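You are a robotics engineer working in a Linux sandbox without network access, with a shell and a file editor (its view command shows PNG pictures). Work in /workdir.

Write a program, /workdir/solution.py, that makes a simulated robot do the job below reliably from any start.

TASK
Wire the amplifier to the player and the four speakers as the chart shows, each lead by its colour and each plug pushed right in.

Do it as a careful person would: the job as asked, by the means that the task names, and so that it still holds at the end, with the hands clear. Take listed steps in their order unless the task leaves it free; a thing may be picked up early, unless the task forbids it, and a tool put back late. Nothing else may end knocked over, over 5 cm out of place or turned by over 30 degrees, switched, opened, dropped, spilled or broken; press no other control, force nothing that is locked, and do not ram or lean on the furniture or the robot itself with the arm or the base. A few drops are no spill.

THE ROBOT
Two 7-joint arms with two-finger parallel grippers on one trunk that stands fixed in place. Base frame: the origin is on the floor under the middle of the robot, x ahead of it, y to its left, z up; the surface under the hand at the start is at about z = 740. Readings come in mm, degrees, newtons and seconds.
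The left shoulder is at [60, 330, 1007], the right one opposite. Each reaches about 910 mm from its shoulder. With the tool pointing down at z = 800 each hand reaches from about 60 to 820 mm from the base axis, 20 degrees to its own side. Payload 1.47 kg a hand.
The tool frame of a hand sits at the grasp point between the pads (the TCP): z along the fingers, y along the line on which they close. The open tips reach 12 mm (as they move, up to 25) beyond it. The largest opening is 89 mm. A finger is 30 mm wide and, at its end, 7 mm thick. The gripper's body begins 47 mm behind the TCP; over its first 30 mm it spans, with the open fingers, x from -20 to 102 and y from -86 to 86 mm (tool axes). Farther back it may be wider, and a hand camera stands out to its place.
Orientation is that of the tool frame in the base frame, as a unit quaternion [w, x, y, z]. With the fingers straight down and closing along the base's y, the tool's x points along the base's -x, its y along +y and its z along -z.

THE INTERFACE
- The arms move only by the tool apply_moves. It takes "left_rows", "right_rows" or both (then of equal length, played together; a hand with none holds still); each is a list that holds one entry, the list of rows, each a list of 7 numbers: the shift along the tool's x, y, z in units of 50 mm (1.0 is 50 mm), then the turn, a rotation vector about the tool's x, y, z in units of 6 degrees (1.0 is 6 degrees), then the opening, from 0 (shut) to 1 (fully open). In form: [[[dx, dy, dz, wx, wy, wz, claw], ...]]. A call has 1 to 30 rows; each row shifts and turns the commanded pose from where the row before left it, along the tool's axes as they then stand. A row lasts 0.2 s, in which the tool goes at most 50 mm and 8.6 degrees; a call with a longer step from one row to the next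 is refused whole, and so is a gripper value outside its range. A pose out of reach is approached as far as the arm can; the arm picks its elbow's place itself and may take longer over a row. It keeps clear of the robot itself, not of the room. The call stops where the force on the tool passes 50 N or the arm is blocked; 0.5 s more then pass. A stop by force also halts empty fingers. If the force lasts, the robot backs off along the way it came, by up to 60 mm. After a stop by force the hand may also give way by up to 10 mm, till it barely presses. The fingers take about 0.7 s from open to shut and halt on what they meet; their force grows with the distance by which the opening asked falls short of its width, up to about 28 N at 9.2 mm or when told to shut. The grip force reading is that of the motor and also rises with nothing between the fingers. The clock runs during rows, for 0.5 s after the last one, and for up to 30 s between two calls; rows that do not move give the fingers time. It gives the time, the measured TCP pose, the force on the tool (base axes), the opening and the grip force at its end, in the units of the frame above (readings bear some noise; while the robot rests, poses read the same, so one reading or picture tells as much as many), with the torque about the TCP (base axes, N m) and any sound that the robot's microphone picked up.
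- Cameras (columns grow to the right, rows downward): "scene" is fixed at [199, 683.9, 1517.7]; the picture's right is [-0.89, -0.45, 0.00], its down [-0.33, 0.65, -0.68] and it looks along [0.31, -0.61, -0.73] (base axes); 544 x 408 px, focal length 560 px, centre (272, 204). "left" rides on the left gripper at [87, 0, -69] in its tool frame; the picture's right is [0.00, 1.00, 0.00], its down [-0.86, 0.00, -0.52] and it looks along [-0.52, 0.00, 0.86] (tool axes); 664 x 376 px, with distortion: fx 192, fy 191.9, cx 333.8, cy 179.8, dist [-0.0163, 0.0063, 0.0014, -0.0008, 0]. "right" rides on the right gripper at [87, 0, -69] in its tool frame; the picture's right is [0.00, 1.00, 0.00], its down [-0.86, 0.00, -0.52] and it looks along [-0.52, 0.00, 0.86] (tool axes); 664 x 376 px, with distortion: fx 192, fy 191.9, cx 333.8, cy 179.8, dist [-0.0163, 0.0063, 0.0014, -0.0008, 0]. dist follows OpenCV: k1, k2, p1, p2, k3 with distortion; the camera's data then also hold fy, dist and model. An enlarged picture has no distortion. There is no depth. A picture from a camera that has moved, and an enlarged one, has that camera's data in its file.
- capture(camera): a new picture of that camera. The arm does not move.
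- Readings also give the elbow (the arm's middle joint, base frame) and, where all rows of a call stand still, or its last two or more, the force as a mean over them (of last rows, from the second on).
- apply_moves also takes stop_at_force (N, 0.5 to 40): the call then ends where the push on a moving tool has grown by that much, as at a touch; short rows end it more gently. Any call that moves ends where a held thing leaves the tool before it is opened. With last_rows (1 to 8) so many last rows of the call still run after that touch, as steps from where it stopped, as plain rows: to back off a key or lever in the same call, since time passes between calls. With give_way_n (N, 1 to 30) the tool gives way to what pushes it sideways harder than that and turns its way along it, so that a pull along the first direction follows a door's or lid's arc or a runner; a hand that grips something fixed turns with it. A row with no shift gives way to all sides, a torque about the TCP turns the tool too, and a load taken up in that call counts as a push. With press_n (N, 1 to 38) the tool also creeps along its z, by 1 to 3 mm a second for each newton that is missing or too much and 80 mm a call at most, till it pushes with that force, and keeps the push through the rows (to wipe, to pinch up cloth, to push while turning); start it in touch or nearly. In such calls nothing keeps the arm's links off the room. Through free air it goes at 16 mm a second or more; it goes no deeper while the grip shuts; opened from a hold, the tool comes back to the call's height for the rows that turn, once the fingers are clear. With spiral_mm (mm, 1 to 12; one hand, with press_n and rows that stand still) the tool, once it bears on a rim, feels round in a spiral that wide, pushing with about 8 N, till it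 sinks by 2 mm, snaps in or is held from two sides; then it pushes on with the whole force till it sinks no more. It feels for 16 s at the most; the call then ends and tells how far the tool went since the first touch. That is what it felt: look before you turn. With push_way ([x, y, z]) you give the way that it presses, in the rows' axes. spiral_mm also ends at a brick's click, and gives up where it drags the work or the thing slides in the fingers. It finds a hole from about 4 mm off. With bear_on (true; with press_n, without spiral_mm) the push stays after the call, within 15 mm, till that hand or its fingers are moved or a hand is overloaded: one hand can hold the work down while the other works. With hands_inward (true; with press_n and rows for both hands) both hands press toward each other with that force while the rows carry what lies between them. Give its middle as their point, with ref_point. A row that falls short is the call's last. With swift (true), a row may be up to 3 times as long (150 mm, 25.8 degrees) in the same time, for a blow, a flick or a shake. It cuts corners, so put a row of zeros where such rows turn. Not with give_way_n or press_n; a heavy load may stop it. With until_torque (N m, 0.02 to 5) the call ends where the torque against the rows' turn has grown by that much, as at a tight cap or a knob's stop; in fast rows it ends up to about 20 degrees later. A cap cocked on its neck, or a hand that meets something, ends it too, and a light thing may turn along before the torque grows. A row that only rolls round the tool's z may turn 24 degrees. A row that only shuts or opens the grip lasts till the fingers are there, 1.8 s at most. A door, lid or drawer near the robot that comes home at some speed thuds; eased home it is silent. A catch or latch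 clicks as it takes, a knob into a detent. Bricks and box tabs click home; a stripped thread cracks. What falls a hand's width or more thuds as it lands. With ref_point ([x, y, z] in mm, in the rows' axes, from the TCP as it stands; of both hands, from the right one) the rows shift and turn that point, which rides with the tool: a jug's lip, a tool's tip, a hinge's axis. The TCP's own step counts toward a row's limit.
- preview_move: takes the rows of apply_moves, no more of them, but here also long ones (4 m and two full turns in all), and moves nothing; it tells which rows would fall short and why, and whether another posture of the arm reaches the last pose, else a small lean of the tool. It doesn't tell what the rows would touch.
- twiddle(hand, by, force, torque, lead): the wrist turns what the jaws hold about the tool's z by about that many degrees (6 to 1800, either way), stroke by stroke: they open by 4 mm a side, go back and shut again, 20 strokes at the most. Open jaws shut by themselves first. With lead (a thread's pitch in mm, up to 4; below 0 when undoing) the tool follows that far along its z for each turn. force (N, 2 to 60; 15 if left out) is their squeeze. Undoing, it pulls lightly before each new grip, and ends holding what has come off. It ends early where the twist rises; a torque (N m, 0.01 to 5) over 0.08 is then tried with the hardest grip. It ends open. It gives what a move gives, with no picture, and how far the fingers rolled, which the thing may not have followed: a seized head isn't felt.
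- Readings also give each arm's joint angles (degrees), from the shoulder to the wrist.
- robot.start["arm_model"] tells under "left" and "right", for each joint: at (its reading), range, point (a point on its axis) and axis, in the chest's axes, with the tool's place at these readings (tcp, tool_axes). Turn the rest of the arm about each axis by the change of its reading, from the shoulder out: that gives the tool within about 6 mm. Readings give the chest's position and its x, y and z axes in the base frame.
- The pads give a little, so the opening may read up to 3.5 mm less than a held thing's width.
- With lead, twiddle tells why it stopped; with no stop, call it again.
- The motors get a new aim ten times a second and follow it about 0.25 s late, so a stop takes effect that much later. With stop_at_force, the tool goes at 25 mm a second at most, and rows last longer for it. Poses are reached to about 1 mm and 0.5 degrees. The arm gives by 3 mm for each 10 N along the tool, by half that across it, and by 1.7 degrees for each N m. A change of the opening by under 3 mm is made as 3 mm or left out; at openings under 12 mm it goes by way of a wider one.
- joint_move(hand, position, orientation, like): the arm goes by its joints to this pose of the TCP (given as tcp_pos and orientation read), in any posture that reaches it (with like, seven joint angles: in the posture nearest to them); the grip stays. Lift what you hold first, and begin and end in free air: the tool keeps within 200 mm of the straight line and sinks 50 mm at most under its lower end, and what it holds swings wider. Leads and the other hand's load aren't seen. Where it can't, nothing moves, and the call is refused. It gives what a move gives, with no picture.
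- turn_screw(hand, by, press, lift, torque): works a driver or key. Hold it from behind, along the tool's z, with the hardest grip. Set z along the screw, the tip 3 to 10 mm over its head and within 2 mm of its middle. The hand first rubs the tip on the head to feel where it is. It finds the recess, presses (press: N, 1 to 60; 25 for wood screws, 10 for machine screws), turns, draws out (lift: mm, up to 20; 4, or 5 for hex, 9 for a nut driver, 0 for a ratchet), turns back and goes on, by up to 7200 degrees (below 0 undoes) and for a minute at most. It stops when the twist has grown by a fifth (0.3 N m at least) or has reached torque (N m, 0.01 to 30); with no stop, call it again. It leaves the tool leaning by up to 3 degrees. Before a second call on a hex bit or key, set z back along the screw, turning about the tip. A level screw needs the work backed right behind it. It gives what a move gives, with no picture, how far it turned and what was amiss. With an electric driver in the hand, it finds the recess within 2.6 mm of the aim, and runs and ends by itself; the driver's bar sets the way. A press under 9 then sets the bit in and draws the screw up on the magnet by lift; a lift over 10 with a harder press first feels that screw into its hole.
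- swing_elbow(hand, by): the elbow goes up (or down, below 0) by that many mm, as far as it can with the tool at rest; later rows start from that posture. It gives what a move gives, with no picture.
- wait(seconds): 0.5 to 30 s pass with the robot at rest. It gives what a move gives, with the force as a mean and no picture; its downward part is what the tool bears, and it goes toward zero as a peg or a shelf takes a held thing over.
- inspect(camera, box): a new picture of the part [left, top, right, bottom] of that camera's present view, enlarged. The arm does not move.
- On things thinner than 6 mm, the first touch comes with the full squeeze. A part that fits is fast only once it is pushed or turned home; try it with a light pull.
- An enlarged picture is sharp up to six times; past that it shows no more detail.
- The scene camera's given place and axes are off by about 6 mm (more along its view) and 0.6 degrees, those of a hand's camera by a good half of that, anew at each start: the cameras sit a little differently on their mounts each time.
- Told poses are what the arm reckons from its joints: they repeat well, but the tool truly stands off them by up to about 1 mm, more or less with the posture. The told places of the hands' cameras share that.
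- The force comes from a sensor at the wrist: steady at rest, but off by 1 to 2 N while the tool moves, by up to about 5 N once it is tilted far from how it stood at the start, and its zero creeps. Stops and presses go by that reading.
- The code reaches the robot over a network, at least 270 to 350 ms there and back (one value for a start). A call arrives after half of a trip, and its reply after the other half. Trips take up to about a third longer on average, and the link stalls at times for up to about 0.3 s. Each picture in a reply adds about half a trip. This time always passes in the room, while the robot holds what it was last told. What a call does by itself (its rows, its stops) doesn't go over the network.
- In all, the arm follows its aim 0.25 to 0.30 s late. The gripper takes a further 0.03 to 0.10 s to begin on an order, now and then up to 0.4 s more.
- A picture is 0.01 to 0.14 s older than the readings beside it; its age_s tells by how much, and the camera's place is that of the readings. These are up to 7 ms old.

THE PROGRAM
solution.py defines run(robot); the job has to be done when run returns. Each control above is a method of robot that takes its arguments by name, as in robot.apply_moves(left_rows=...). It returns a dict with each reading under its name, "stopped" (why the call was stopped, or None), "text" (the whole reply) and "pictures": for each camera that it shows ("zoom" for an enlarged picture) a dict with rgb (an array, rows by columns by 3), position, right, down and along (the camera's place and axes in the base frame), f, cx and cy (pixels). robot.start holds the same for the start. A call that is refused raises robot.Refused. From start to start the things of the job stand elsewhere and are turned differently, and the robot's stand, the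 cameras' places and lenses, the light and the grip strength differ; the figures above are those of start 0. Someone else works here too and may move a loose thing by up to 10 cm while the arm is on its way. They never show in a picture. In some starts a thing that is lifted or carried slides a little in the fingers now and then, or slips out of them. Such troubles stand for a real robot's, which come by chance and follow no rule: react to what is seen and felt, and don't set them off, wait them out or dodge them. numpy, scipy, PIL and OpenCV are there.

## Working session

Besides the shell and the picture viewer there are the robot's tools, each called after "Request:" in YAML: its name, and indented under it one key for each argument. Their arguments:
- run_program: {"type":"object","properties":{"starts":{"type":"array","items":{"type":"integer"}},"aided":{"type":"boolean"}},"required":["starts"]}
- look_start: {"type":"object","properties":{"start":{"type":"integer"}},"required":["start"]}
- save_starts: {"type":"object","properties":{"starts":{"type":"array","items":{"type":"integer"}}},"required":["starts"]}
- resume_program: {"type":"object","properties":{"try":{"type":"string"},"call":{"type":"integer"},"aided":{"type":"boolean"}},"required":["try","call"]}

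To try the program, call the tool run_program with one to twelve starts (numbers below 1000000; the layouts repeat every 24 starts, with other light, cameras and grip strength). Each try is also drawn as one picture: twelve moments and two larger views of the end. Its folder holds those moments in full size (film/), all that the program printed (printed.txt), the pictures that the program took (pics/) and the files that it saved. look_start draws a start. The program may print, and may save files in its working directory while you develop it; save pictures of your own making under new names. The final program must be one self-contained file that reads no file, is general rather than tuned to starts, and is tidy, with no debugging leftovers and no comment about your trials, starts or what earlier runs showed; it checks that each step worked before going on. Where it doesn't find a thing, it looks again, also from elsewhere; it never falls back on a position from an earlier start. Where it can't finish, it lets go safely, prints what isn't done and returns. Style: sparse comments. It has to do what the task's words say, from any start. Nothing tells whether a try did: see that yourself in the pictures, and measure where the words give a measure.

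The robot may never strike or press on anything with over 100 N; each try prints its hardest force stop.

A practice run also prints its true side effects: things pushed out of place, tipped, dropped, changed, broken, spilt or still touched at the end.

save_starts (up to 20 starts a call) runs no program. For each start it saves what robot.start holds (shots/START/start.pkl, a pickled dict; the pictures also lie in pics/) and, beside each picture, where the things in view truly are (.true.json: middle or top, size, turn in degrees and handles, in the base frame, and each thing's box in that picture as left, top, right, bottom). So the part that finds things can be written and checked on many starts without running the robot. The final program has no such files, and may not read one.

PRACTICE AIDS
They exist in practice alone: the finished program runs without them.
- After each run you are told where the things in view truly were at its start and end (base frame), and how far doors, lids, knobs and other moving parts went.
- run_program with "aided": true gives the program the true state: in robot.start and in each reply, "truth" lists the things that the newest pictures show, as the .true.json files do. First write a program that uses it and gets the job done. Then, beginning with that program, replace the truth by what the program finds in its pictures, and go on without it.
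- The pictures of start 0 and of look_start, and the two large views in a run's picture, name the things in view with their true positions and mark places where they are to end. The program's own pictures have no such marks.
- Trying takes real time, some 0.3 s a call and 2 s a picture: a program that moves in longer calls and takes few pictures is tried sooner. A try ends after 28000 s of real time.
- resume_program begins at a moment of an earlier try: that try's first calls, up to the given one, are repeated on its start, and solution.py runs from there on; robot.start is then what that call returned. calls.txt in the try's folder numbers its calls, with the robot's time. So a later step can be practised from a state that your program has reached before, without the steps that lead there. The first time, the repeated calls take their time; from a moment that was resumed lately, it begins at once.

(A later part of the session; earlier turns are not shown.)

```bash
cd /workdir && python tmp/sm.py '033_*' | cut -c1-230
```

```text
== 033_start108
   cal0.22 cal0.65 cal0.38 push:AMP push:FL push:PLA push:RR
  [243] red S v29 ((458.1,139.1,746.2),95.4,-2.96,0.73) g8.2 l (96.0,0.00,-14,12,0,18) (direct) z6.97
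  [294] red S v37 ((431.4,139.4,746.7),83.7,-3.9,0.75) g0.90 l (84.2,0.00,-9,8,0,18) (direct) z0.00 h22.5/11.8 LAY0.72 <left the tool> !!the left hand was held up(v37) R(F,None) R(F,None)
  [340] red S TUG2.82/20.0 pull(-0.86,(379.8,21.9,742.0))
  [692] white SSSS v109 ((323.2,194.7,745.0),-90.4,-0.89,0.65) g1.79 l (269.7,0.00,0,39,5.5,23) () z0.00 !!a finger landed on something(v109) R(F,None)
  [994] green S v151 ((267.1,352.4,745.1),-114.4,-1.09,0.67) g0.25 l (245.8,0.00,0,12,0,23) (direct) z0.00 h20.7/11.0 s-1.20 d1.46 SPIRAL10.4 d13.4 d15.2 R(T,0.00)
  [1130] purple S v171 ((456.5,118.0,749.4),-163.6,20.7,0.44) g2.42 r (-163.6,0,0,-30,5.5,23) () z0.04 !!the fingers closed to 1.1 mm(v171) R(F,None)
  [1369] purple S v206 ((320.5,103.1,750.1),21.8,11.8,0.68) g1.68 r (21.8,11.8,0,8,0,23) (direct,crowded) z0.72 h22.3/11.8 s-0.40 d2.68 SPIRAL10.7 d15.4 R(T,0.00)............ END [1499] 12
   attempts 21 lay 5
== 033_start110
   cal0.38 cal0.49 push:AMP push:RL push:FR
  [706] green SS v98 ((195.5,83.3,744.7),-179.5,-5.3,0.73) g0.19 l (180.3,0.00,0,12,0,23) (direct) z0.00 h20.9/11.1 s-1.20 d-1.04 SPIRAL6.2 d13.2 R(T,-0.20)
  [802] green S v108 ((255.4,84.6,744.4),-150.7,0.51,0.78) g0.00 l (209.3,0.00,0,12,0,23) (direct) z0.00 h20.0/11.7 LAY1.88 !!the left hand was held up(v110) R(F,None)
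  [910] green S TUGinf/None !!no free stretch of the green cable shows(v117) R(F,None)
  [1043] green S v142 ((307.4,282.0,748.0),-33.6,10.9,0.55) g2.98 l (325.4,0.00,0,16,0,23) (direct,crowded) z1.88 h23.4/11.1 LAY0.63 !!the left hand was held up(v144) R(F,None)
  [1139] green S TUGinf/None !!no free stretch of the green cable shows(v151) R(F,None)
  [1169] green S v160 ((335.6,342.4,745.8),2.69,-4.1,0.74) g1.64 l (362.9,0.00,0,12,0,23) (direct,crowded) z0.73 h22.7/11.1 LAY0.41 !!the left hand was held up(v162) push:AMP push:PLA R(F,None)
  [1301] green S TUGinf/None !!no free stretch of the green cable shows(v171) R(F,None)
  [1329] green S v180 ((356.1,371.2,746.0),4.2,-5.1,0.75) g1.61 l (364.0,0.00,0,12,0,23) (direct,crowded) z0.71 h23.1/11.7 LAY0.37 !!the left hand was held up(v182) push:AMP push:PLA R(F,None)
  [1456] green S TUGinf/None !!no free stretch of the green cable shows(v192) R(F,None)
  [1644] purple S v221 ((258.0,-23.3,746.1),96.1,-2.52,0.83) g0.00 l (95.8,0.00,0,12,0,23) (direct) z0.00 h20.9/11.7 s-0.60 d8.5 d11.6 d17.2 R(T,-0.20)............ END [1757] 12
   attempts 23 lay 7
== 033_start115
   cal0.48 cal0.68 push:AMP push:RL push:PLA push:FR push:RR push:FL
  [521] red S v64 ((464.0,31.4,747.1),111.0,-8.0,0.75) g0.00 l (110.1,0.00,0,12,0,23) (direct) z0.00 h20.8/11.2 s-1.00 d1.45 SPIRAL5.7 d5.9 d6.5 R(F,None) !!the red plug did not stay in(v68) R(F,None)
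  [905] yellow SSSSSSS !!no loose yellow plug in sight(v125) R(F,None)
  [945] yellow SSSSSSS !!no loose yellow plug in sight(v137) R(F,None)
  [987] yellow SSSSSSS TUG0.27/20.0 pull(-0.84,(341.3,-43.3,742.0))
  [1072] yellow SSSSSSS !!no loose yellow plug in sight(v162) R(F,None)
  [1118] yellow SSSSSSS !!no loose yellow plug in sight(v174) R(F,None)
  [1156] yellow SSSSSSS TUG0.40/50.0 pull(-0.63,(363.0,-188.5,742.0))
  [1237] yellow SSSSSSS !!no loose yellow plug in sight(v199) R(F,None)
  [1277] yellow SSSSSSS !!no loose yellow plug in sight(v211) R(F,None)
  [1317] yellow SSSSSSS TUG0.28/35.0 pull(-0.72,(349.5,-54.2,742.0))
  [1397] yellow SSSSSSS !!no loose yellow plug in sight(v236) R(F,None)
  [1438] yellow SSSSSSS !!no loose yellow plug in sight(v248) R(F,None)
  [1851] purple S v309 ((368.3,-13.1,744.4),94.7,1.37,0.78) g0.06 l (94.6,0.00,0,12,0,23) (direct) z0.00 h21.1/11.2 s-1.20 d8.1 d14.5 R(T,-0.20)...........
  [1973] yellow SSSSSSS !!no loose yellow plug in sight(v336) R(F,None)
  [2026] yellow SSSSSSS !!no loose yellow plug in sight(v348) R(F,None)
  [2067] yellow SSSSSSS TUG0.18/20.0 pull(-0.87,(343.1,-83.0,742.0))
  [2149] yellow SSSSSSS !!no loose yellow plug in sight(v373) R(F,None)
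  [2196] yellow SSSSSSS !!no loose yellow plug in sight(v385) R(F,None)
  [2235] yellow SSSSSSS TUG0.31/35.0 pull(-0.80,(351.2,8.1,742.0)) push:FR
  [2337] yellow SSSSSSS !!the yellow plug is not where it was(v413) R(F,None)
  [2403] yellow SSSSSSS !!the yellow plug is not where it was(v428) R(F,None)
  [2454] yellow SSSSSSS TUG0.28/35.0 pull(-0.81,(346.5,-124.7,742.0))
  [2535] yellow SSSSSSS !!no loose yellow plug in sight(v453) R(F,None)
  [2576] yellow SSSSSSS !!no loose yellow plug in sight(v465) R(F,None)
  [2617] yellow SSSSSSS TUG0.24/30.0 pull(-0.81,(349.4,-26.0,742.0)) push:FR
  [2717] yellow SSSSSSS !!no loose yellow plug in sight(v491) R(F,None)
  [2765] yellow SSSSSSS !!no loose yellow plug in sight(v503) R(F,None) R(T,0.00)..........
  [2863] yellow SSSSSSS !!no loose yellow plug in sight(v528) R(F,None)
  [2907] yellow SSSSSSS !!no loose yellow plug in sight(v540) R(F,None)
  [2950] yellow SSSSSSS TUG0.45/55.0 pull(-0.70,(362.4,-167.1,742.0))
  [3032] yellow SSSSSSS !!no loose yellow plug in sight(v565) R(F,None)
  [3074] yellow SSSSSSS !!no loose yellow plug in sight(v577) R(F,None)
  [3115] yellow SSSSSSS TUG0.17/20.0 pull(-0.87,(342.5,-58.3,742.0))
  [3196] yellow SSSSSSS !!no loose yellow plug in sight(v602) R(F,None)
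  [3235] yellow SSSSSSS !!no loose yellow plug in sight(v614) R(F,None)
  [3278] yellow SSSSSSS TUG0.28/35.0 pull(-0.81,(351.7,42.8,742.0)) slid:FR push:FR
  [3398] yellow SSSSSSS !!no loose yellow plug in sight(v642) R(F,None)
  [3442] yellow SSSSSSS !!no loose yellow plug in sight(v654) R(F,None)
  [3483] yellow SSSSSSS TUG0.80/100.0 pull(-0.46,(387.8,-198.3,742.0))
  [3566] yellow SSSSSSS !!no loose yellow plug in sight(v679) R(F,None) !!Not done: the yellow lead is not plugged into AMPLIFIER.(v682) END [3604] 11
   attempts 56 lay 6
== 033_start118
   cal0.68 cal0.58 push:AMP push:FL push:RL push:FR push:RR
  [201] blue S v18 ((491.9,66.7,747.6),-58.2,-8.6,0.87) g0.00 l (301.3,0.00,0,12,0,23) (direct) z0.00 h20.5/11.5 s-1.60 d2.20 SPIRAL9.8 d11.8 d17.3 R(T,-0.40)
  [568] red S v64 ((496.9,-1.44,745.8),73.9,-5.0,0.85) g0.00 l (73.8,0.00,0,12,0,23) (direct) z0.00 h21.3/11.5 s-2.20 d2.31 SPIRAL7.5 d10.6 d16.6 R(T,0.00)
  [1369] purple S v170 ((426.4,-207.4,744.9),-75.8,-0.17,0.78) g0.00 r (-75.8,0.00,0,12,0,23) (direct) z0.00 h21.3/11.1 s-2.60 d8.7 d14.6 R(T,0.00)............ END [1478] 12
   attempts 18 lay 6
== 033_start119
   cal0.57 cal0.38 push:AMP push:FL push:RL
  [506] red S v71 ((396.2,33.2,747.1),57.8,-8.8,0.80) g0.00 l (57.9,0.00,0,12,0,23) (direct) z0.00 h20.1/11.1 s-1.80 d1.92 SPIRAL6.8 d8.0 d17.8 R(T,0.00)
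  [639] yellow S v92 ((554.4,79.7,744.6),31.5,-2.05,0.64) g1.21 r (31.2,0.00,-9,16,0,18) (direct) z0.06 !!a finger landed on something(v92) R(F,None)
  [709] yellow S !!the yellow plug is not where it was(v102) R(F,None)
  [755] yellow SSSSS TUG0.80/100.0 pull(-0.36,(424.1,-77.1,742.0))
  [1021] white S v150 ((391.1,123.6,746.8),-106.4,-2.12,0.68) g0.06 r (-106.2,0.00,0,12,0,23) (direct) z0.00 h20.7/11.1 s-0.60 d0.98 SPIRAL9.6 d13.9 R(T,0.20)
  [1317] purple S v190 ((345.5,-57.3,746.4),94.4,-3.6,0.81) g0.06 l (95.0,0.00,0,12,0,23) (direct) z0.00 h21.5/12.0 s-0.60 d9.3 d15.3 R(T,-0.20)............ END [1433] 12
   attempts 20 lay 5
== 033_start120
   cal0.61 cal0.40 push:AMP push:FL push:RL push:PLA push:FR push:RR
  [562] yellow S v67 ((233.5,63.9,744.9),105.1,-1.69,0.74) g0.07 l (104.7,0.00,0,8,0,23) (direct) z0.00 h19.9/11.2 s-1.20 d1.25 SPIRAL10.0 d13.9 R(T,-0.20)
  [920] purple S v117 ((282.7,22.2,743.6),102.5,3.4,0.80) g0.10 r (-256.9,0.00,0,12,0,23) (direct) z0.00 h20.0/12.1 s-1.00 d10.5 d15.0 R(T,0.00) [994] REFUSED it found no way there; nothing moved
  [1015] purple S v127 ((266.3,-55.6,745.2),89.0,-2.24,0.81) g0.00 l (88.4,0.00,0,12,0,23) (direct) z0.00 h21.5/11.5 s0.20 d9.4 d15.1 R(T,0.00)............ END [1127] 12
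   attempts 13 lay 1
== 033_start121
   cal0.44 cal0.37 push:AMP push:FL push:RL push:PLA push:FR push:RR
  [273] blue S v25 ((404.8,183.1,744.9),0.14,-3.0,0.78) g0.00 l (-0.50,0.00,0,12,0,23) (direct) z0.00 h20.7/11.2 s-1.80 d1.54 SPIRAL6.9 d8.0 d16.2 R(T,0.20)
  [340] blue S v35 ((377.9,219.4,745.1),-83.6,-4.0,0.80) g0.28 l (275.7,0.00,0,12,0,23) (direct) z0.00 h21.4/11.2 s-2.00 d1.51 SPIRAL12.8 R(T,0.20)
  [581] red S v71 ((344.8,66.8,745.9),51.1,-4.4,0.81) g1.07 l (52.0,0.00,0,8,0,23) (direct) z1.00 h21.5/11.5 s-3.6 d0.08 SPIRAL6.5 d9.5 d14.0 R(T,0.00)
  [840] yellow S v107 ((345.7,3.7,744.1),90.1,-0.09,0.76) g0.00 l (90.1,0.00,0,12,0,23) (direct) z0.00 h20.3/11.2 s-4.0 d3.9 SPIRAL8.8 d13.5 R(T,-0.20)
  [1788] purple S v247 ((244.7,7.3,745.1),107.2,-1.15,0.82) g0.00 l (106.7,0.00,0,12,0,23) (direct) z0.00 h20.4/11.2 s-3.8 d0.13 SPIRAL7.7 d8.8 d14.1 R(T,0.00)............ END [1909] 12
   attempts 28 lay 16
== 033_start122
   cal0.75 cal0.55 push:AMP push:FL push:RL push:PLA push:FR push:RR
  [338] red S v37 ((499.8,25.9,745.5),82.4,-4.4,0.76) g3.8 l (83.2,0.00,-14,12,0,18) (direct) z2.37
  [1091] purple S v145 ((297.6,13.6,744.4),106.7,-2.18,0.78) g0.00 l (106.9,0.00,0,12,0,23) (direct) z0.00 h19.8/11.2 s-1.60 d10.1 d15.4 R(T,0.20)............ END [1199] 12
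   attempts 15 lay 2
== 033_start123
   cal0.41 cal0.47 push:AMP push:RL
  [267] red S v39 ((393.9,43.6,745.8),63.1,-5.0,0.82) g0.00 l (64.3,0.00,0,12,0,23) (direct) z0.00 h21.3/11.3 s-2.00 d1.63 SPIRAL10.4 d11.6 d17.3 R(T,-0.20)
  [463] yellow S v66 ((256.6,-16.1,747.5),70.7,-7.2,0.81) g0.00 l (71.1,0.00,0,12,0,23) (direct) z0.00 h20.4/11.6 s-1.00 d1.25 SPIRAL11.0 d15.8 R(T,0.00)
  [1056] purple S v144 ((248.5,-90.1,744.6),91.7,0.02,0.80) g0.00 l (91.7,0.00,0,12,0,23) (direct) z0.00 h20.4/11.9 s-0.20 d9.4 d11.7 d17.8 R(T,0.40)............ END [1169] 12
   attempts 15 lay 3
== 033_start124
   cal0.40 cal0.45 slid:FL push:AMP push:FL push:FR push:RR
  [331] blue S v39 ((475.9,176.1,746.7),-88.2,-4.7,0.84) g0.22 l (271.1,0.00,0,12,0,23) (direct) z0.00 h20.5/11.2 s-2.20 d1.55 SPIRAL9.0 d14.3 R(T,0.00)
  [949] green S v137 ((371.9,252.2,745.1),-113.9,-0.39,0.71) g0.15 l (246.0,0.00,0,12,0,23) (direct) z0.00 h20.2/11.2 s-3.6 d0.90 SPIRAL13.4 R(T,0.00)
  [1062] purple S v155 ((413.1,66.1,744.9),150.0,-1.52,0.78) g0.16 l (150.4,0.00,0,16,0,23) (direct) z0.01 h20.5/11.2 s4.4 LAY0.69 !!the plug has shifted in the fingers(v158) R(F,None) R(F,None)
  [1153] purple S v168 ((367.7,29.4,744.7),15.7,-4.6,0.81) g0.14 l (15.6,0.00,0,12,0,23) (direct) z0.05 h20.6/11.2 s-1.20 d1.59 SPIRAL8.6 d13.2 d15.9 R(T,0.20)
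  [1336] purple S v194 ((401.4,-16.5,746.0),-75.1,0.37,0.80) g0.00 r (-75.4,0.00,0,12,0,23) (direct) z0.00 h20.2/12.0 s-0.80 d8.7 d14.6 R(T,0.00)............ END [1451] 12
   attempts 20 lay 8
== 033_start125
   cal0.64 cal0.45 push:AMP push:RL push:PLA push:FR push:RR push:RR
  [150] blue S v10 ((498.1,198.8,745.4),-81.0,-4.5,0.80) g3.6 l (278.3,0.00,14,12,0,18) (direct) z2.37 push:RR
  [231] blue S v19 ((472.5,197.0,746.8),-74.8,-1.11,0.83) g0.69 l (284.8,0.00,0,12,0,18) (direct) z0.60 h20.6/11.1 s-2.40 d9.1 d14.6 R(T,0.00) push:RR
  [323] blue S v30 ((442.3,221.8,745.6),-79.3,-2.14,0.81) g0.32 l (280.1,0.00,0,12,0,23) (direct) z0.08 h20.8/11.1 s-2.80 d0.89 SPIRAL9.6 d14.3 R(T,-0.40)
  [721] yellow S v87 ((369.5,-155.7,746.8),120.2,-2.46,0.79) g0.11 l (120.9,0.00,0,12,0,23) (direct) z0.00 h21.0/11.5 s-0.20 d9.5 d14.9 R(T,-0.20) push:PLA
  [814] white S v98 ((408.0,166.2,744.5),-95.2,-2.75,0.76) g0.31 l (264.7,0.00,0,12,0,23) (direct) z0.00 h20.6/11.8 s-1.40 d11.3 d15.7 R(T,-0.20) push:FR
  [1211] purple S v149 ((300.1,24.2,745.1),106.3,-2.91,0.79) g0.00 l (106.9,0.00,0,12,0,23) (direct) z0.00 h21.3/11.1 s-0.80 d7.5 d9.8 d17.0 R(T,0.20)............ END [1323] 12
   attempts 15 lay 2
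== 033_start126
   cal0.68 cal0.52 push:AMP push:FR push:RR
  [681] white S v93 ((362.3,144.2,746.7),-4.0,-6.6,0.83) g0.04 l (-4.1,0.00,0,12,0,23) (direct) z0.04 h20.6/11.2 s0.20 d2.80 SPIRAL11.4 d16.3 R(T,0.20)
  [1064] purple S v143 ((238.4,-33.2,745.4),99.5,-2.03,0.83) g0.00 l (99.0,0.00,0,12,0,23) (direct) z0.00 h20.5/11.2 s-2.40 d7.2 d9.3 d14.3 R(T,0.00)............ END [1181] 12
   attempts 15 lay 3
```

```bash
cd /workdir && cat src/c_job.py
```

```text
# --------------------------------------------------------------------- job

TIME_LIMIT = 3600.0
STAND_OFF = 14.0
ON_CABLE = 39
ROLL_LEAN = 10.0
SURE = 0.72  # a plug's likeness from which it is hardly ever something else

# Where a plug can be held, as (back, left): by the barrel, the pin or the cable.
HOLDS = [(back, 0) for back in (12, 8, 16, 29, 3, -8, -16, -22)] + list(product((-30, ON_CABLE), (0, 5.5, -5.5)))


@dataclass
class Grip:
    """A way to take a plug: the TCP sits back mm behind the barrel's middle and left mm beside it."""
    hand: Hand
    yaw: float
    pitch: float = 0.0
    roll: float = 0.0
    back: float = ON_CABLE
    left: float = 0.0
    opening: float = 20.0
    flipped: bool = False  # the hand faces the other way than the plug
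    direct: bool = False  # the plug can go straight to its socket
    crowded: bool = False  # a cable lies between the open fingers
    covered: bool = False  # a cable lies over the plug
    hazard: float = 0.0


@dataclass
class Effort:
    """What has been tried so far to get the next plug in."""
    failed_grips: list = field(default_factory=list)
    phantoms: list = field(default_factory=list)
    tugged_at: list = field(default_factory=list)
    misses: int = 0  # tries since the plug was last in the fingers
    fumbles: int = 0  # tries that failed with the plug in the fingers
    moves: int = 0
    tugs: int = 0
    rolls: int = 0

    @property
    def pull(self):
        """How hard the held lead may pull before a move is given up."""
        return 3.5 + min(self.fumbles, 4)

    @property
    def rounds(self):
        return (len(self.failed_grips) + self.fumbles + self.tugs) // 3 + self.moves // 3


class Job:
    def __init__(self, robot):
        self.robot = robot
        self.hands = [Hand(robot, side) for side in ("left", "right")]
        self.hand = self.hands[0]
        self.devices = {}
        self.backed_at = {}  # the x of each pushed device's face when the rail stopped it
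        self.seated = set()
        self.last_seen = {}
        self.shoves = Counter()
        self.effort = Effort()

    @property
    def line(self):
        return max(self.backed_at.values(), default=None)

    def use(self, hand):
        for other in self.hands:
            if other is not hand:
                other.park()
        self.hand = hand
        return hand

    def easiest(self, poses):
        """(strain, hand, whole turn to add to the yaws) for going through these poses."""
        found = [(max(hand.strain(pos, yaw + turn) for pos, yaw in poses), hand, turn)
                 for hand in self.hands for turn in (0, 360, -360)]
        return min(found, key=lambda o: o[0] + 0.12 * (o[1] is not self.hand)
                   + abs(poses[0][1] + o[2] - o[1].yaw) / 5000)

    def vantage(self, pos, pitch):
        pos = np.array(pos, float)
        hand = min(self.hands, key=lambda h: max(np.linalg.norm((pos - h.shoulder)[:2]), 580) - 10 * (h is self.hand))
        self.use(hand).travel(pos, hand.forward_yaw(pos), pitch, FULL_OPENING)
        return hand

    # ---- devices

    def survey(self):
        """Find all six devices, from further places where some do not show."""
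        found = {}
        places = [(410, y, 290) for y in (340, 90, -160)] + [(470, y, 330) for y in (450, 200, -50, -280)]
        for x, y, z in places + [(300, y, 280) for y in (430, 150, -130, -400)]:
            hand = self.vantage((x, y, TABLE + z), 22)
            view = hand.look(box((x - 50, x + 290), (y - 170, y + 170), [TABLE + 100]))
            xs, ys = np.arange(x - 110.0, x + 330), np.arange(y - 290.0, y + 290)
            seen = find_devices(view, xs, ys, 48 if x == places[0][0] else 96)
            for name, (device, quality) in seen.items():
                merit = quality - abs(device.y - y) / 1500
                if merit > found.get(name, (0, 0))[1]:
                    found[name] = device, merit
            note("survey", {n: (d.x, d.y, d.yaw, q) for n, (d, q) in seen.items()})  # DBG
            if len(found) == len(WIDTH):
                break
        self.devices.update({name: device for name, (device, _) in found.items()})
        if len(found) < len(WIDTH):
            raise Setback("not found: " + ", ".join(name for name in WIDTH if name not in found))

    def locate(self, name):
        """A fresh, close look at one device."""
        old = self.devices[name]
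        hand = self.vantage((old.x - 45, old.y, TABLE + 230), 15)
        view = hand.look(old.point([-45, -45, 100, 100], [-90, 90, -90, 90], TABLE + HEIGHT[name]))
        device, quality = fit_device(view, old)
        if quality < 0.86 or np.hypot(device.x - old.x, device.y - old.y) > 12:
            xs, ys = np.arange(old.x - 110, old.x + 150), np.arange(old.y - 170, old.y + 170)
            device, quality = find_devices(view, xs, ys).get(name, (None, 0))
        note("locate", name, device and (device.x, device.y, device.yaw), quality)  # DBG
        if device is None:
            self.survey()
        else:
            self.devices[name] = device
        return self.devices[name]

    def room(self, points, name=None, z=TABLE):
        """Level distance of points from the other devices that are taller than z."""
        return min((d.distance(points).min() for d in self.devices.values()
                    if d.name != name and TABLE + HEIGHT[d.name] > z), default=np.inf)

    def leeway(self, device, ys):
        """The gap to its neighbours that a device would have at the rail at each y."""
        return np.min([np.full(np.shape(ys), 99.0)]
                      + [np.abs(ys - d.point(DEPTH / 2)[1]) - (WIDTH[d.name] + WIDTH[device.name]) / 2
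                         for d in self.devices.values() if d.name != device.name and d.x > device.x - 40], 0)

    def is_backed(self, device):
        x = self.backed_at.get(device.name, self.line)
        return x is not None and device.x > x - 4.5 and abs(device.yaw) < 2.5

    def in_lane(self, device):
        return self.is_backed(device) or abs(device.yaw) < 19 and self.leeway(device, device.point(DEPTH / 2)[1]) > 2

    def slide_into_lane(self, name):
        """Take a device by its top and slide it in front of the nearest gap in the row."""
        start = self.devices[name]
        ys = start.y + np.arange(-250, 251)
        lane = ys[np.argmin(np.abs(ys - start.y) + 20 * np.maximum(0, 20 - self.leeway(start, ys)))]
        rim = np.linspace(0, 1, 9)[:, None, None]

        def sweep(a, b):
            for t in np.linspace(0.15, 1, 10):
                corners = Device(name, *((1 - t) * np.array(a) + t * np.array(b))).corners()
                yield rim * corners + (1 - rim) * np.roll(corners, 1, 0)

        for x in start.x - np.arange(0, 140, 10):
            path = [(start.x, start.y, start.yaw), (x, start.y, start.yaw), (x, lane, 0.0)]
            least = min(3.0, self.room(start.corners(), name) - 1)
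            if all(self.room(p, name) > least for a, b in zip(path, path[1:]) for p in sweep(a, b)):
                break
        holds = [(0, 40.0), (0, 20.0), (90, 40.0), (-90, 40.0)][0 if name in SPEAKERS else 2:]
        z = TABLE + HEIGHT[name] - 5
        plans = []
        for rank, (across, back) in enumerate(holds):
            poses = [(Device(name, *p).point(back, 0, z), p[2] + across) for p in path]
            fingers = [pos + box((-17, 0, 17), (-58, -40, 40, 58), [0]) @ tool_frame(yaw).T for pos, yaw in poses]
            tight = max(0, 2 - self.room(np.array(fingers), name, z - 20))
            strain, hand, turn = self.easiest(poses)
            plans.append((tight + 3 * max(strain - 0.7, 0) + 0.1 * rank, hand, [(p, a + turn) for p, a in poses]))
        _, hand, poses = min(plans, key=lambda plan: plan[0])
        note("slide", name, path, poses, [p[0] for p in plans])  # DBG
        self.use(hand).travel([*poses[0][0][:2], HOVER_Z], poses[0][1], 0, FULL_OPENING)
        hand.feel(poses[0][0], force=6)
        hand.stay(opening=60)
        if hand.width < 66:
            raise Setback(f"{name} was not between the fingers")
        for pos, yaw in poses[1:]:
            hand.feel(pos, yaw, force=16)
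        hand.stay(opening=min(hand.width + 12, FULL_OPENING))
        hand.withdraw()
        self.devices[name] = Device(name, *path[-1])

    def push_to_rail(self, name):
        """Push a device back with two fingertips till the rail stops it."""
        device, lean = self.devices[name], 6
        opening = min(WIDTH[name] - 26, FULL_OPENING)
        tips = tool_frame(0, lean) @ (-15, 0, finger_reach(opening))
        y = device.point(DEPTH / 2)[1]
        first = device.x - abs(np.tan(np.radians(device.yaw))) * (opening / 2 + 10 + abs(y - device.y)) - 8
        last = max(device.x + 70 if self.line is None else self.line + 14, first + 25)
        start, end = (np.array([x, y, TABLE + 56]) - tips for x in (first, last))
        _, hand, yaw = self.easiest([(start, 0), (end, 0)])
        self.use(hand).travel([*start[:2], HOVER_Z], yaw, lean, opening)
        hand.feel(start, force=8)
        if self.line is not None and last - first > 60:
            hand.feel(end - (40, 0, 0), force=10)
        touched = not hand.move(end, step=2.5, stop_at_force=10) and hand.reply["stopped"]
        x = (hand.pos + tips)[0]
        note("pushed", name, x, bool(touched))  # DBG
        hand.move(hand.aim - (10, 0, 0))
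        hand.withdraw()
        self.devices[name] = Device(name, x, y, 0.0)
        if touched:
            self.backed_at[name] = x
        else:
            raise Setback(f"{name} has not reached the rail")

    def line_up(self):
        """Stand the devices square against the rail, which takes the push of the plugs."""
        names = [name for name in WIDTH if self.shoves[name] < 7]
        for name in sorted(names, key=lambda n: self.devices[n].x):
            if not self.in_lane(self.devices[name]) and not self.in_lane(self.locate(name)):
                self.shoves[name] += 1
                self.slide_into_lane(name)
                self.locate(name)
        for name in sorted(names, key=lambda n: (n != "AMPLIFIER", -self.devices[n].y)):
            if not self.is_backed(self.devices[name]):
                self.shoves[name] += 1
                self.push_to_rail(name)

    def check_row(self):
        """See whether a device has moved, and put it back."""
        row = sorted(self.devices.values(), key=lambda d: d.y)
        hand = self.vantage((np.median([d.x for d in row]) - 90, (row[0].y + row[-1].y) / 2, TABLE + 320), 22)
        moved = []
        for half in (row[:3], row[3:]):
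            view = hand.look(np.vstack([d.corners(TABLE + HEIGHT[d.name]) for d in half]))
            for old in half:
                new, quality = fit_device(view, old)
                _log("    row " + _f((old.name, new.x - old.x, new.y - old.y, new.yaw - old.yaw, quality)))  # DBG
                if quality < 0.65 or np.hypot(new.x - old.x, new.y - old.y) > 10 or abs(new.yaw - old.yaw) > 6:
                    moved.append(old.name)
        for name in moved:
            self.locate(name)
        self.line_up()

    # ---- finding plugs

    def socket(self, end):
        return self.devices[end[0]].point(0, end[1], SOCKET_Z)

    def open_ends(self, colour):
        return [end for end in CHART[colour] if (colour, end) not in self.seated]

    def taken_sockets(self, colour):
        return [self.socket(end) for end in CHART[colour] if (colour, end) in self.seated]

    def overhang(self, point):
        """1 under the cables that hang from the plugs that are in, falling to 0 away from them."""
        offsets = [np.abs(self.socket(end) - point) for _, end in self.seated]
        return max((np.clip((130 - x) / 40, 0, 1) * np.clip((60 - y) / 20, 0, 1) for x, y, _ in offsets), default=0)

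    def mask(self, view):
        """Hide the devices, whose panels mirror the leads, except for the foot, against which a plug may lie."""
        for device in self.devices.values():
            view.hide(np.vstack([device.corners(TABLE + 24), device.corners(TABLE + HEIGHT[device.name])]))
        return view

    def loose_plugs(self, view, colour, xs, ys):
        """The likely loose plugs of a colour in a view, best first."""
        row = [device.y for device in self.devices.values()]
        plugs = [p for p in find_plugs(view, colour, xs, ys) if p.score > SURE or min(row) < p.pos[1] < max(row)]
        for socket in self.taken_sockets(colour):
            seen = view.along_ray(socket - (BARREL, 0, 0), TABLE + RADIUS)
            plugs = [p for p in plugs if np.linalg.norm(p.pos - seen) > 22]
        for plug in plugs:
            plug.score -= 0.25 * sum(np.linalg.norm(plug.pos - p) < 15 for p in self.effort.phantoms)
        return sorted((p for p in plugs if p.score > 0.35), key=lambda p: -p.score)

    def view_table(self, x, y):
        hand = self.vantage((x + 30, y, TABLE + 220), -10)
        return self.mask(hand.look(box((x - 150, x + 180), (y - 210, y + 210), [TABLE])))

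    def search(self, colour, wanted):
        """The loose plugs of a lead and a view of the table round them."""
        x, y = self.line - 150, self.devices["AMPLIFIER"].y - 50
        places = [(x, y), (x - 70, y), (x, y + 230), (x, y - 230), (x - 70, y + 250), (x - 70, y - 250)]
        if colour in self.last_seen:
            places.insert(0, (min(x, self.last_seen[colour][0] + 50), self.last_seen[colour][1]))
        best = [], None
        for x, y in places:
            x = max(x, 270)
            view = self.view_table(x, y)
            xs, ys = np.arange(x - 200, self.line + 35), np.arange(y - 300, y + 300)
            plugs = [p for p in self.loose_plugs(view, colour, xs, ys) if p.pos[0] < self.line + 14][:wanted]
            note("search", colour, [(p.pos[:2], p.yaw, p.score) for p in plugs])  # DBG
            if sum(p.score for p in plugs) > sum(p.score for p in best[0]):
                best = plugs, view
            if len(plugs) == wanted and plugs[-1].score > SURE:
                break
        plugs = [p for p in best[0] if p.score > SURE] or best[0][:1]
        if plugs:
            self.last_seen[colour] = np.mean([p.pos for p in plugs], 0)
        return plugs, best[1]

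    def pair_up(self, colour, plugs, view):
        """The plug to take next and its socket, so that the lead ends up without a loop."""
        way, middle = sum(heading(p.yaw) for p in plugs), np.mean([p.pos for p in plugs], 0)
        pairs = []
        for plug in sorted(plugs, key=lambda p: -p.pos[0]):
            is_left = np.cross(way, plug.pos - middle)[2] > 0 if len(plugs) == 2 else plug.yaw < 0
            pairs.append((plug, (max if is_left else min)(self.open_ends(colour), key=lambda e: self.socket(e)[1])))
        if len(pairs) == 2 and crosses(view, colour, {c for c, _ in self.seated}):
            # A long carry would drag the other plug in under the lead that is crossed.
            pairs.sort(key=lambda pair: max(np.linalg.norm(self.socket(pair[1]) - pair[0].pos), 280))
< truncated lines 308-517 >
... table."""
        clutter, patch = [view.clutter()], box(range(-28, 29, 4), range(-28, 29, 4), [0])
        home = np.mean([self.socket(end)[1] for end in CHART[colour]])
        spots = []
        for way, gain in product(heading(np.arange(60, 301, 10)), (-40, 0, 30, 60, 90)):
            end, spot = origin + max(gain, 0) * way, origin + (gain + length) * way
            cost = 4 * share_of([view], clutter, end + patch) + 3 * share_of([view], clutter, spot + patch)
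            cost += self.overhang(end) + max(0, 90 - self.room(end)) / 25 + max(0, 75 - self.room(spot)) / 8
            cost += 6 * max(0, self.easiest([(spot, 90)])[0] - 0.7) + max(0, self.line - 275 - spot[0]) / 5
            cost += np.linalg.norm(spot - stretch.pos) / 250 + max(0, abs(spot[1] - home) - 120) / 150 - gain / 70
            cost += sum(max(0, np.linalg.norm(spot - socket) + length + 25 - CABLE_LENGTH) / 10
                        for socket in self.taken_sockets(colour))
            spots.append((cost, spot))
        note("pull", min(spots, key=lambda found: found[0]))  # DBG
        return min(spots, key=lambda found: found[0])[1]

    def tug(self, colour, plug):
        """Draw a plug that cannot be taken where it lies, or cannot be seen, out by its cable."""
        self.effort = replace(self.effort, phantoms=[], misses=0, tugs=self.effort.tugs + 1)
        if not plug and not self.taken_sockets(colour):
            raise Setback(f"no {colour} plug in sight")
        start = plug or Plug(self.taken_sockets(colour)[0] - (BARREL - 2, 0, 0), 0)
        view = self.view_table(max(self.line - 150, 270), start.pos[1])
        path = follow_cable(view, colour, view.along_ray(start.point(-BOOT), TABLE + 2), start.yaw + 180)
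        path = path if plug else path[::-1]
        stretch, length = self.free_stretch(colour, path, view)
        self.effort.tugged_at.append(stretch.pos)
        spot = self.pull_target(colour, path[0], stretch, length, view)
        plans = []
        for yaw in (stretch.yaw, wrap(stretch.yaw + 180)):
            strain, hand, turn = self.easiest([(p, yaw) for p in (stretch.pos + 60 * heading(yaw), stretch.pos, spot)])
            plans.append((strain + self.clash(stretch.pos + 22 * UP, tool_frame(yaw), 20), hand, yaw + turn))
        _, hand, yaw = min(plans, key=lambda plan: plan[0])
        self.use(hand).travel([*(stretch.pos + 60 * heading(yaw))[:2], HOVER_Z], yaw, 0, 30)
        close = hand.look(stretch.pos + box((-50, 50), (-50, 50), [0]))
        fits = [fit_cable(close, colour, Plug(view.along_ray(stretch.pos, TABLE + z), yaw)) for z in range(2, 50, 9)]
        stretch = max(fits, key=lambda fit: fit.score - (fit.pos[2] - TABLE) / 200)
        note("cable", stretch)  # DBG
        if stretch.score < 0.5:
            raise Setback(f"the {colour} cable is not where it was")
        stretch.pos[2] = max(stretch.pos[2] - 15, TABLE + 2)
        self.take(Plug(stretch.point(ON_CABLE), stretch.yaw), Grip(hand, stretch.yaw))
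        self.shift_to(hand, [*spot[:2], TABLE + 27], hand.aim[2] + 25, hand.yaw, 0)
        # The pull has bent the cable round a finger: back out of that bight.
        hand.move(hand.aim + 16 * unit((stretch.pos - spot) * (1, 1, 0)), step=4, stop_at_force=3)
        hand.leave()

    def carry(self, hand, held, socket, yaw):
        """Bring the pin to just before its socket."""
        tip = held - (PIN_TIP, 0, 0)
        pos = socket - STAND_OFF * heading(yaw) - tool_frame(yaw) @ tip
        z, feel = pos[2] + 30, partial(hand.feel, force=self.effort.pull)
        feel([*hand.aim[:2], z])
        if hand.aim[0] > pos[0] - 10:
            feel([pos[0] - 10, hand.aim[1], z])
        feel([pos[0] - 8, pos[1], z], yaw, 0, 0)
        if abs(hand.reading("joint angles")[6]) > 170:
            # Turning a little too far swings the elbow and leaves the wrist some play.
            hand.move(yaw=yaw + 6 * np.sign(hand.sign * hand.wrist(pos, yaw)))
        feel(pos, yaw)
        if not 10.5 < hand.width < 13:
            raise Setback("the plug slipped out")

    def sight(self, hand, colour, held, socket):
        """The socket's place and how far the held barrel has slid, seen between the fingers."""
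        top = hand.pos + hand.frame @ (held - (BARREL, 0, RADIUS))
        view = hand.look([top - 12 * UP, socket + (0, 14, 16), socket + (0, -14, 16)])
        ring, quality = fit_socket(view, socket, hand.yaw, hand.between_fingers(view))
        slip, clear = barrel_end(view, colour, top, -hand.frame[:, 0], np.arange(-10, 12, 0.2))
        note("sight", ring - socket, quality, "slip", slip, clear)  # DBG
        return (ring if quality > 0.15 else None), (slip if clear > 0.25 else None)

    def press(self, hand, force, rows, **options):
        """Push the plug on with that force. True if it was heard to snap in."""
        hand.stay(rows, press_n=force, push_way=[-1, 0, 0], **options)
        return "snap" in hand.reply["text"]

    def release(self, hand):
        self.press(hand, 1, 6, give_way_n=1)
        hand.stay(opening=24)
        hand.leave()

    def insert(self, hand, colour, held, socket):
        """Line the pin up by sight and push it in. Gives the socket's place and whether it snapped."""
        ring, slip = self.sight(hand, colour, held, socket)
        if ring is None:
            raise Setback("the socket does not show")
        if slip is None or abs(slip + 1) > 3.5 + 0.5 * self.effort.fumbles:
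            raise Setback("the plug has shifted in the fingers")
        way, tip = heading(hand.yaw), held - (PIN_TIP + slip, 0, 0)
        hand.go(hand.aim + ring - 4 * way - (hand.pos + hand.frame @ tip), step=5)

        def depth():
            return (hand.pos + hand.frame @ tip - ring) @ way

        snapped = self.press(hand, 10, 10)
        note("depth", depth())  # DBG
        least = -np.inf
        if not snapped and depth() < 4.5:
            least = min(depth() + 2, 3)
            hand.move(hand.aim - 8 * way)
            snapped = self.press(hand, 12, 5, spiral_mm=5)
            note("spiral", depth())  # DBG
        # Past the pin's length, the plug has tipped over in the fingers.
        if not snapped and not least < depth() < 18:
            hand.feel(hand.aim - (depth() + 20) * way, force=14)
            raise Setback("the pin did not find its socket")
        for force in (20, 26):
            if not snapped:
                snapped = self.press(hand, force, 9, give_way_n=1.5, ref_point=held.tolist())
                note("depth", depth(), hand.pitch)  # DBG
        self.release(hand)
        return ring, snapped

    def push_home(self, hand, ring, gap):
        """Push a plug that is part way in by its shoulder, where the fingers cannot slide."""
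        pos = ring - (gap + 2 * BARREL + 18) * heading(hand.yaw) + 21 * UP
        hand.go([*pos[:2], hand.aim[2]], pitch=0, roll=0, opening=22)
        hand.feel(pos, force=6)
        hand.stay(opening=0)
        snapped = False
        for force in (18, 28, 37):
            if not snapped and 2 < hand.width < 13:
                snapped = self.press(hand, force, 9, give_way_n=1.5, ref_point=[0, 0, 21])
        self.release(hand)
        return snapped

    def wipe(self, hand, ring):
        """Stroke down the panel on both sides of a plug, to free a cable that is pinched under it."""
        way, lean, opening = heading(hand.yaw), 10, 17
        pos = ring + 12 * UP - 6 * way - tool_frame(hand.yaw, lean) @ (-15, 0, finger_reach(opening))
        hand.go([*pos[:2], hand.aim[2]], pitch=lean, roll=0, opening=opening)
        hand.feel(pos)
        hand.move(pos + 10 * way, step=1, stop_at_force=2.5)
        hand.move(hand.aim - 34 * UP, step=3, stop_at_force=8)
        hand.move(hand.aim - 5 * way)
        hand.leave()
        hand.go(hand.aim - 8 * way, pitch=0)

    def plug_gap(self, view, colour, socket, yaw):
        """The socket's place and how far a plug of that colour stands out of it; None if there is none."""
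        ring, quality = fit_socket(view, socket, yaw)
        ring = ring if quality > 0.25 else socket
        end, clear = barrel_end(view, colour, ring + RADIUS * UP, heading(yaw), np.arange(-16, 3, 0.2))
        barrel = Plug(ring + 3 * UP, yaw).strip(np.arange(end - 20, end - 3), (-3, 3))
        body = view.sample(view.ink(colour), barrel).mean(0).min()
        note("gap", colour, -end, clear, body, "ring", ring - socket, quality)  # DBG
        return ring, (-end if clear > 0.2 and body > 0.4 else None)

    def secure(self, hand, colour, end, ring, snapped):
        """Look at a socket from above, push its plug home if it stands out, and record whether it is in."""
        self.seated.discard((colour, end))
        for pushes in range(4):
            view = hand.look(ring + box((-45, 10), (-25, 25), [0]))
            ring, gap = self.plug_gap(view, colour, ring, hand.yaw)
            note("RESULT", colour, end, snapped, gap)  # DBG
            if gap is None:
                return
            pinched = pushes < 2 and cable_under(view, colour, ring)
            if gap < (0.7 if pinched else 2.2 if snapped else 1.5):
                self.seated.add((colour, end))
                return
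            if pinched:
                self.wipe(hand, ring)
            snapped = self.push_home(hand, ring, gap) or snapped
        raise Setback(f"the {colour} plug will not go right in")

    def review(self, colour, end):
        was_in = (colour, end) in self.seated
        for again in (False, True)[:1 + was_in]:
            device = self.locate(end[0]) if again else self.devices[end[0]]
            socket = self.socket(end)
            _, hand, turn = self.easiest([(socket - (45, 0, 0), 0), (socket - (20, 0, 0), 0)])
            self.use(hand).travel([socket[0] - 28, socket[1], HOVER_Z], turn + device.yaw, 0, 24)
            self.secure(hand, colour, end, socket, was_in)
            if (colour, end) in self.seated:
                return

    def deliver(self, colour, end, plug, held, grip, views):
        """Plug in what the hand holds, or lay it down for a better hold."""
        hand, socket = grip.hand, self.socket(end)
        shallow = finger_reach(hand.width) - held[2] < 3
        if not grip.direct or shallow and self.effort.moves < 3:
            self.lay_down(colour, plug, held, grip, views, socket)
            return
        try:
            self.carry(hand, held, socket, 360 * round((grip.yaw - plug.yaw) / 360) + self.devices[end[0]].yaw)
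            ring, snapped = self.insert(hand, colour, held, socket)
        except Setback:
            if hand.width > 3:
                self.lay_down(colour, plug, held, grip, views, socket)
            raise
        self.secure(hand, colour, end, ring, snapped)
        if (colour, end) not in self.seated:
            raise Setback(f"the {colour} plug did not stay in")
        self.effort = Effort()

    def connect(self, colour):
        """One try at getting one more plug of this lead in, or to a better place."""
        effort = self.effort
        effort.misses += 1
        plugs, table = self.search(colour, len(self.open_ends(colour)))
        plug, end = self.pair_up(colour, plugs, table) if plugs else (None, None)
        if effort.misses > 2:
            self.tug(colour, plug)
            return
        if not plug:
            raise Setback(f"no loose {colour} plug in sight")
        device = self.locate(end[0])
        if not self.is_backed(device):
            self.line_up()
            return
        socket = self.socket(end)
        grip = self.choose_grip(colour, plug, socket)
        plug, close = self.measure(colour, plug, grip.hand, grip.yaw)
        grip = self.choose_grip(colour, plug, socket, close)
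        cramped = self.room(plug.pos) < 55 and (grip.hazard > 2 or len(effort.failed_grips) > 1)
        rolls = abs(plug.pitch) < 13 and abs(abs(plug.yaw) - 90) < 55 and effort.rolls < 3 + effort.tugs
        if cramped and rolls and self.rolling_pose(plug)[2] < 2:
            self.roll_out(plug)
            effort.misses = 0
            return
        if grip.hazard > 2.5 + 0.7 * effort.tugs:
            self.tug(colour, plug)
            return
        try:
            held = self.take(plug, grip)
        except Setback:
            effort.failed_grips.append(grip)
            raise
        note("held", held, grip.hand.width)  # DBG
        effort.misses = 0
        try:
            self.deliver(colour, end, plug, held, grip, (table, close))
        except Setback as setback:
            effort.fumbles += 1
            effort.misses = 2 * isinstance(setback, Snag)
            raise

    # ---- the whole job

    def let_go(self):
        """Put down what the hand holds and take it clear."""
        hand = self.hand
        if hand.opening < hand.width - 1 or hand.opening == 0:
            if 2 < hand.width < 14 and hand.aim[2] > TABLE + 35:
                if hand.aim[0] > self.line - 70:
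                    hand.move(hand.aim - (45, 0, 0), step=5, stop_at_force=5)
                hand.move([*hand.aim[:2], TABLE + 28], step=5, stop_at_force=3)
            hand.stay(opening=min(hand.width + 11, FULL_OPENING))
        if hand.aim[2] < HOVER_Z - 4:
            hand.leave()

    def attempt(self, step, *args):
        if self.hand.reply["time_s"] > TIME_LIMIT:
            return False
        try:
            step(*args)
            return True
        except (Setback, self.robot.Refused) as setback:
            print("Setback:", setback)
            self.let_go()
            return False

    def tidy_row(self):
        return any(self.attempt(self.check_row) for _ in range(4))

    def wire(self, colour):
        self.effort = Effort()
        for _ in range(14):
            if not self.open_ends(colour):
                return
            self.tidy_row()
            if not self.attempt(self.connect, colour):
                self.tidy_row()
                for end in self.open_ends(colour):
                    self.attempt(self.review, colour, end)

    def run(self):
        ready = all(any(self.attempt(self.use(hand).calibrate) for _ in range(2)) for hand in self.hands[::-1])
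        ready = ready and any(self.attempt(self.survey) for _ in range(2))
        ready = ready and (self.attempt(self.line_up) or self.tidy_row() or self.line is not None)
        for _ in range(3 * ready):
            for colour in CHART:
                self.wire(colour)
            self.tidy_row()
            for colour, end in sorted(self.seated, key=lambda plug: self.socket(plug[1])[1]):
                self.attempt(self.review, colour, end)
            if len(self.seated) == 2 * len(CHART):
                break
        for hand in self.hands:
            hand.park()
        for colour in CHART:
            for name, _ in self.open_ends(colour):
                print(f"Not done: the {colour} lead is not plugged into {name}.")
        note("END", len(self.seated), _time.time() - _T0)  # DBG


def run(robot):
    Job(robot).run()
```

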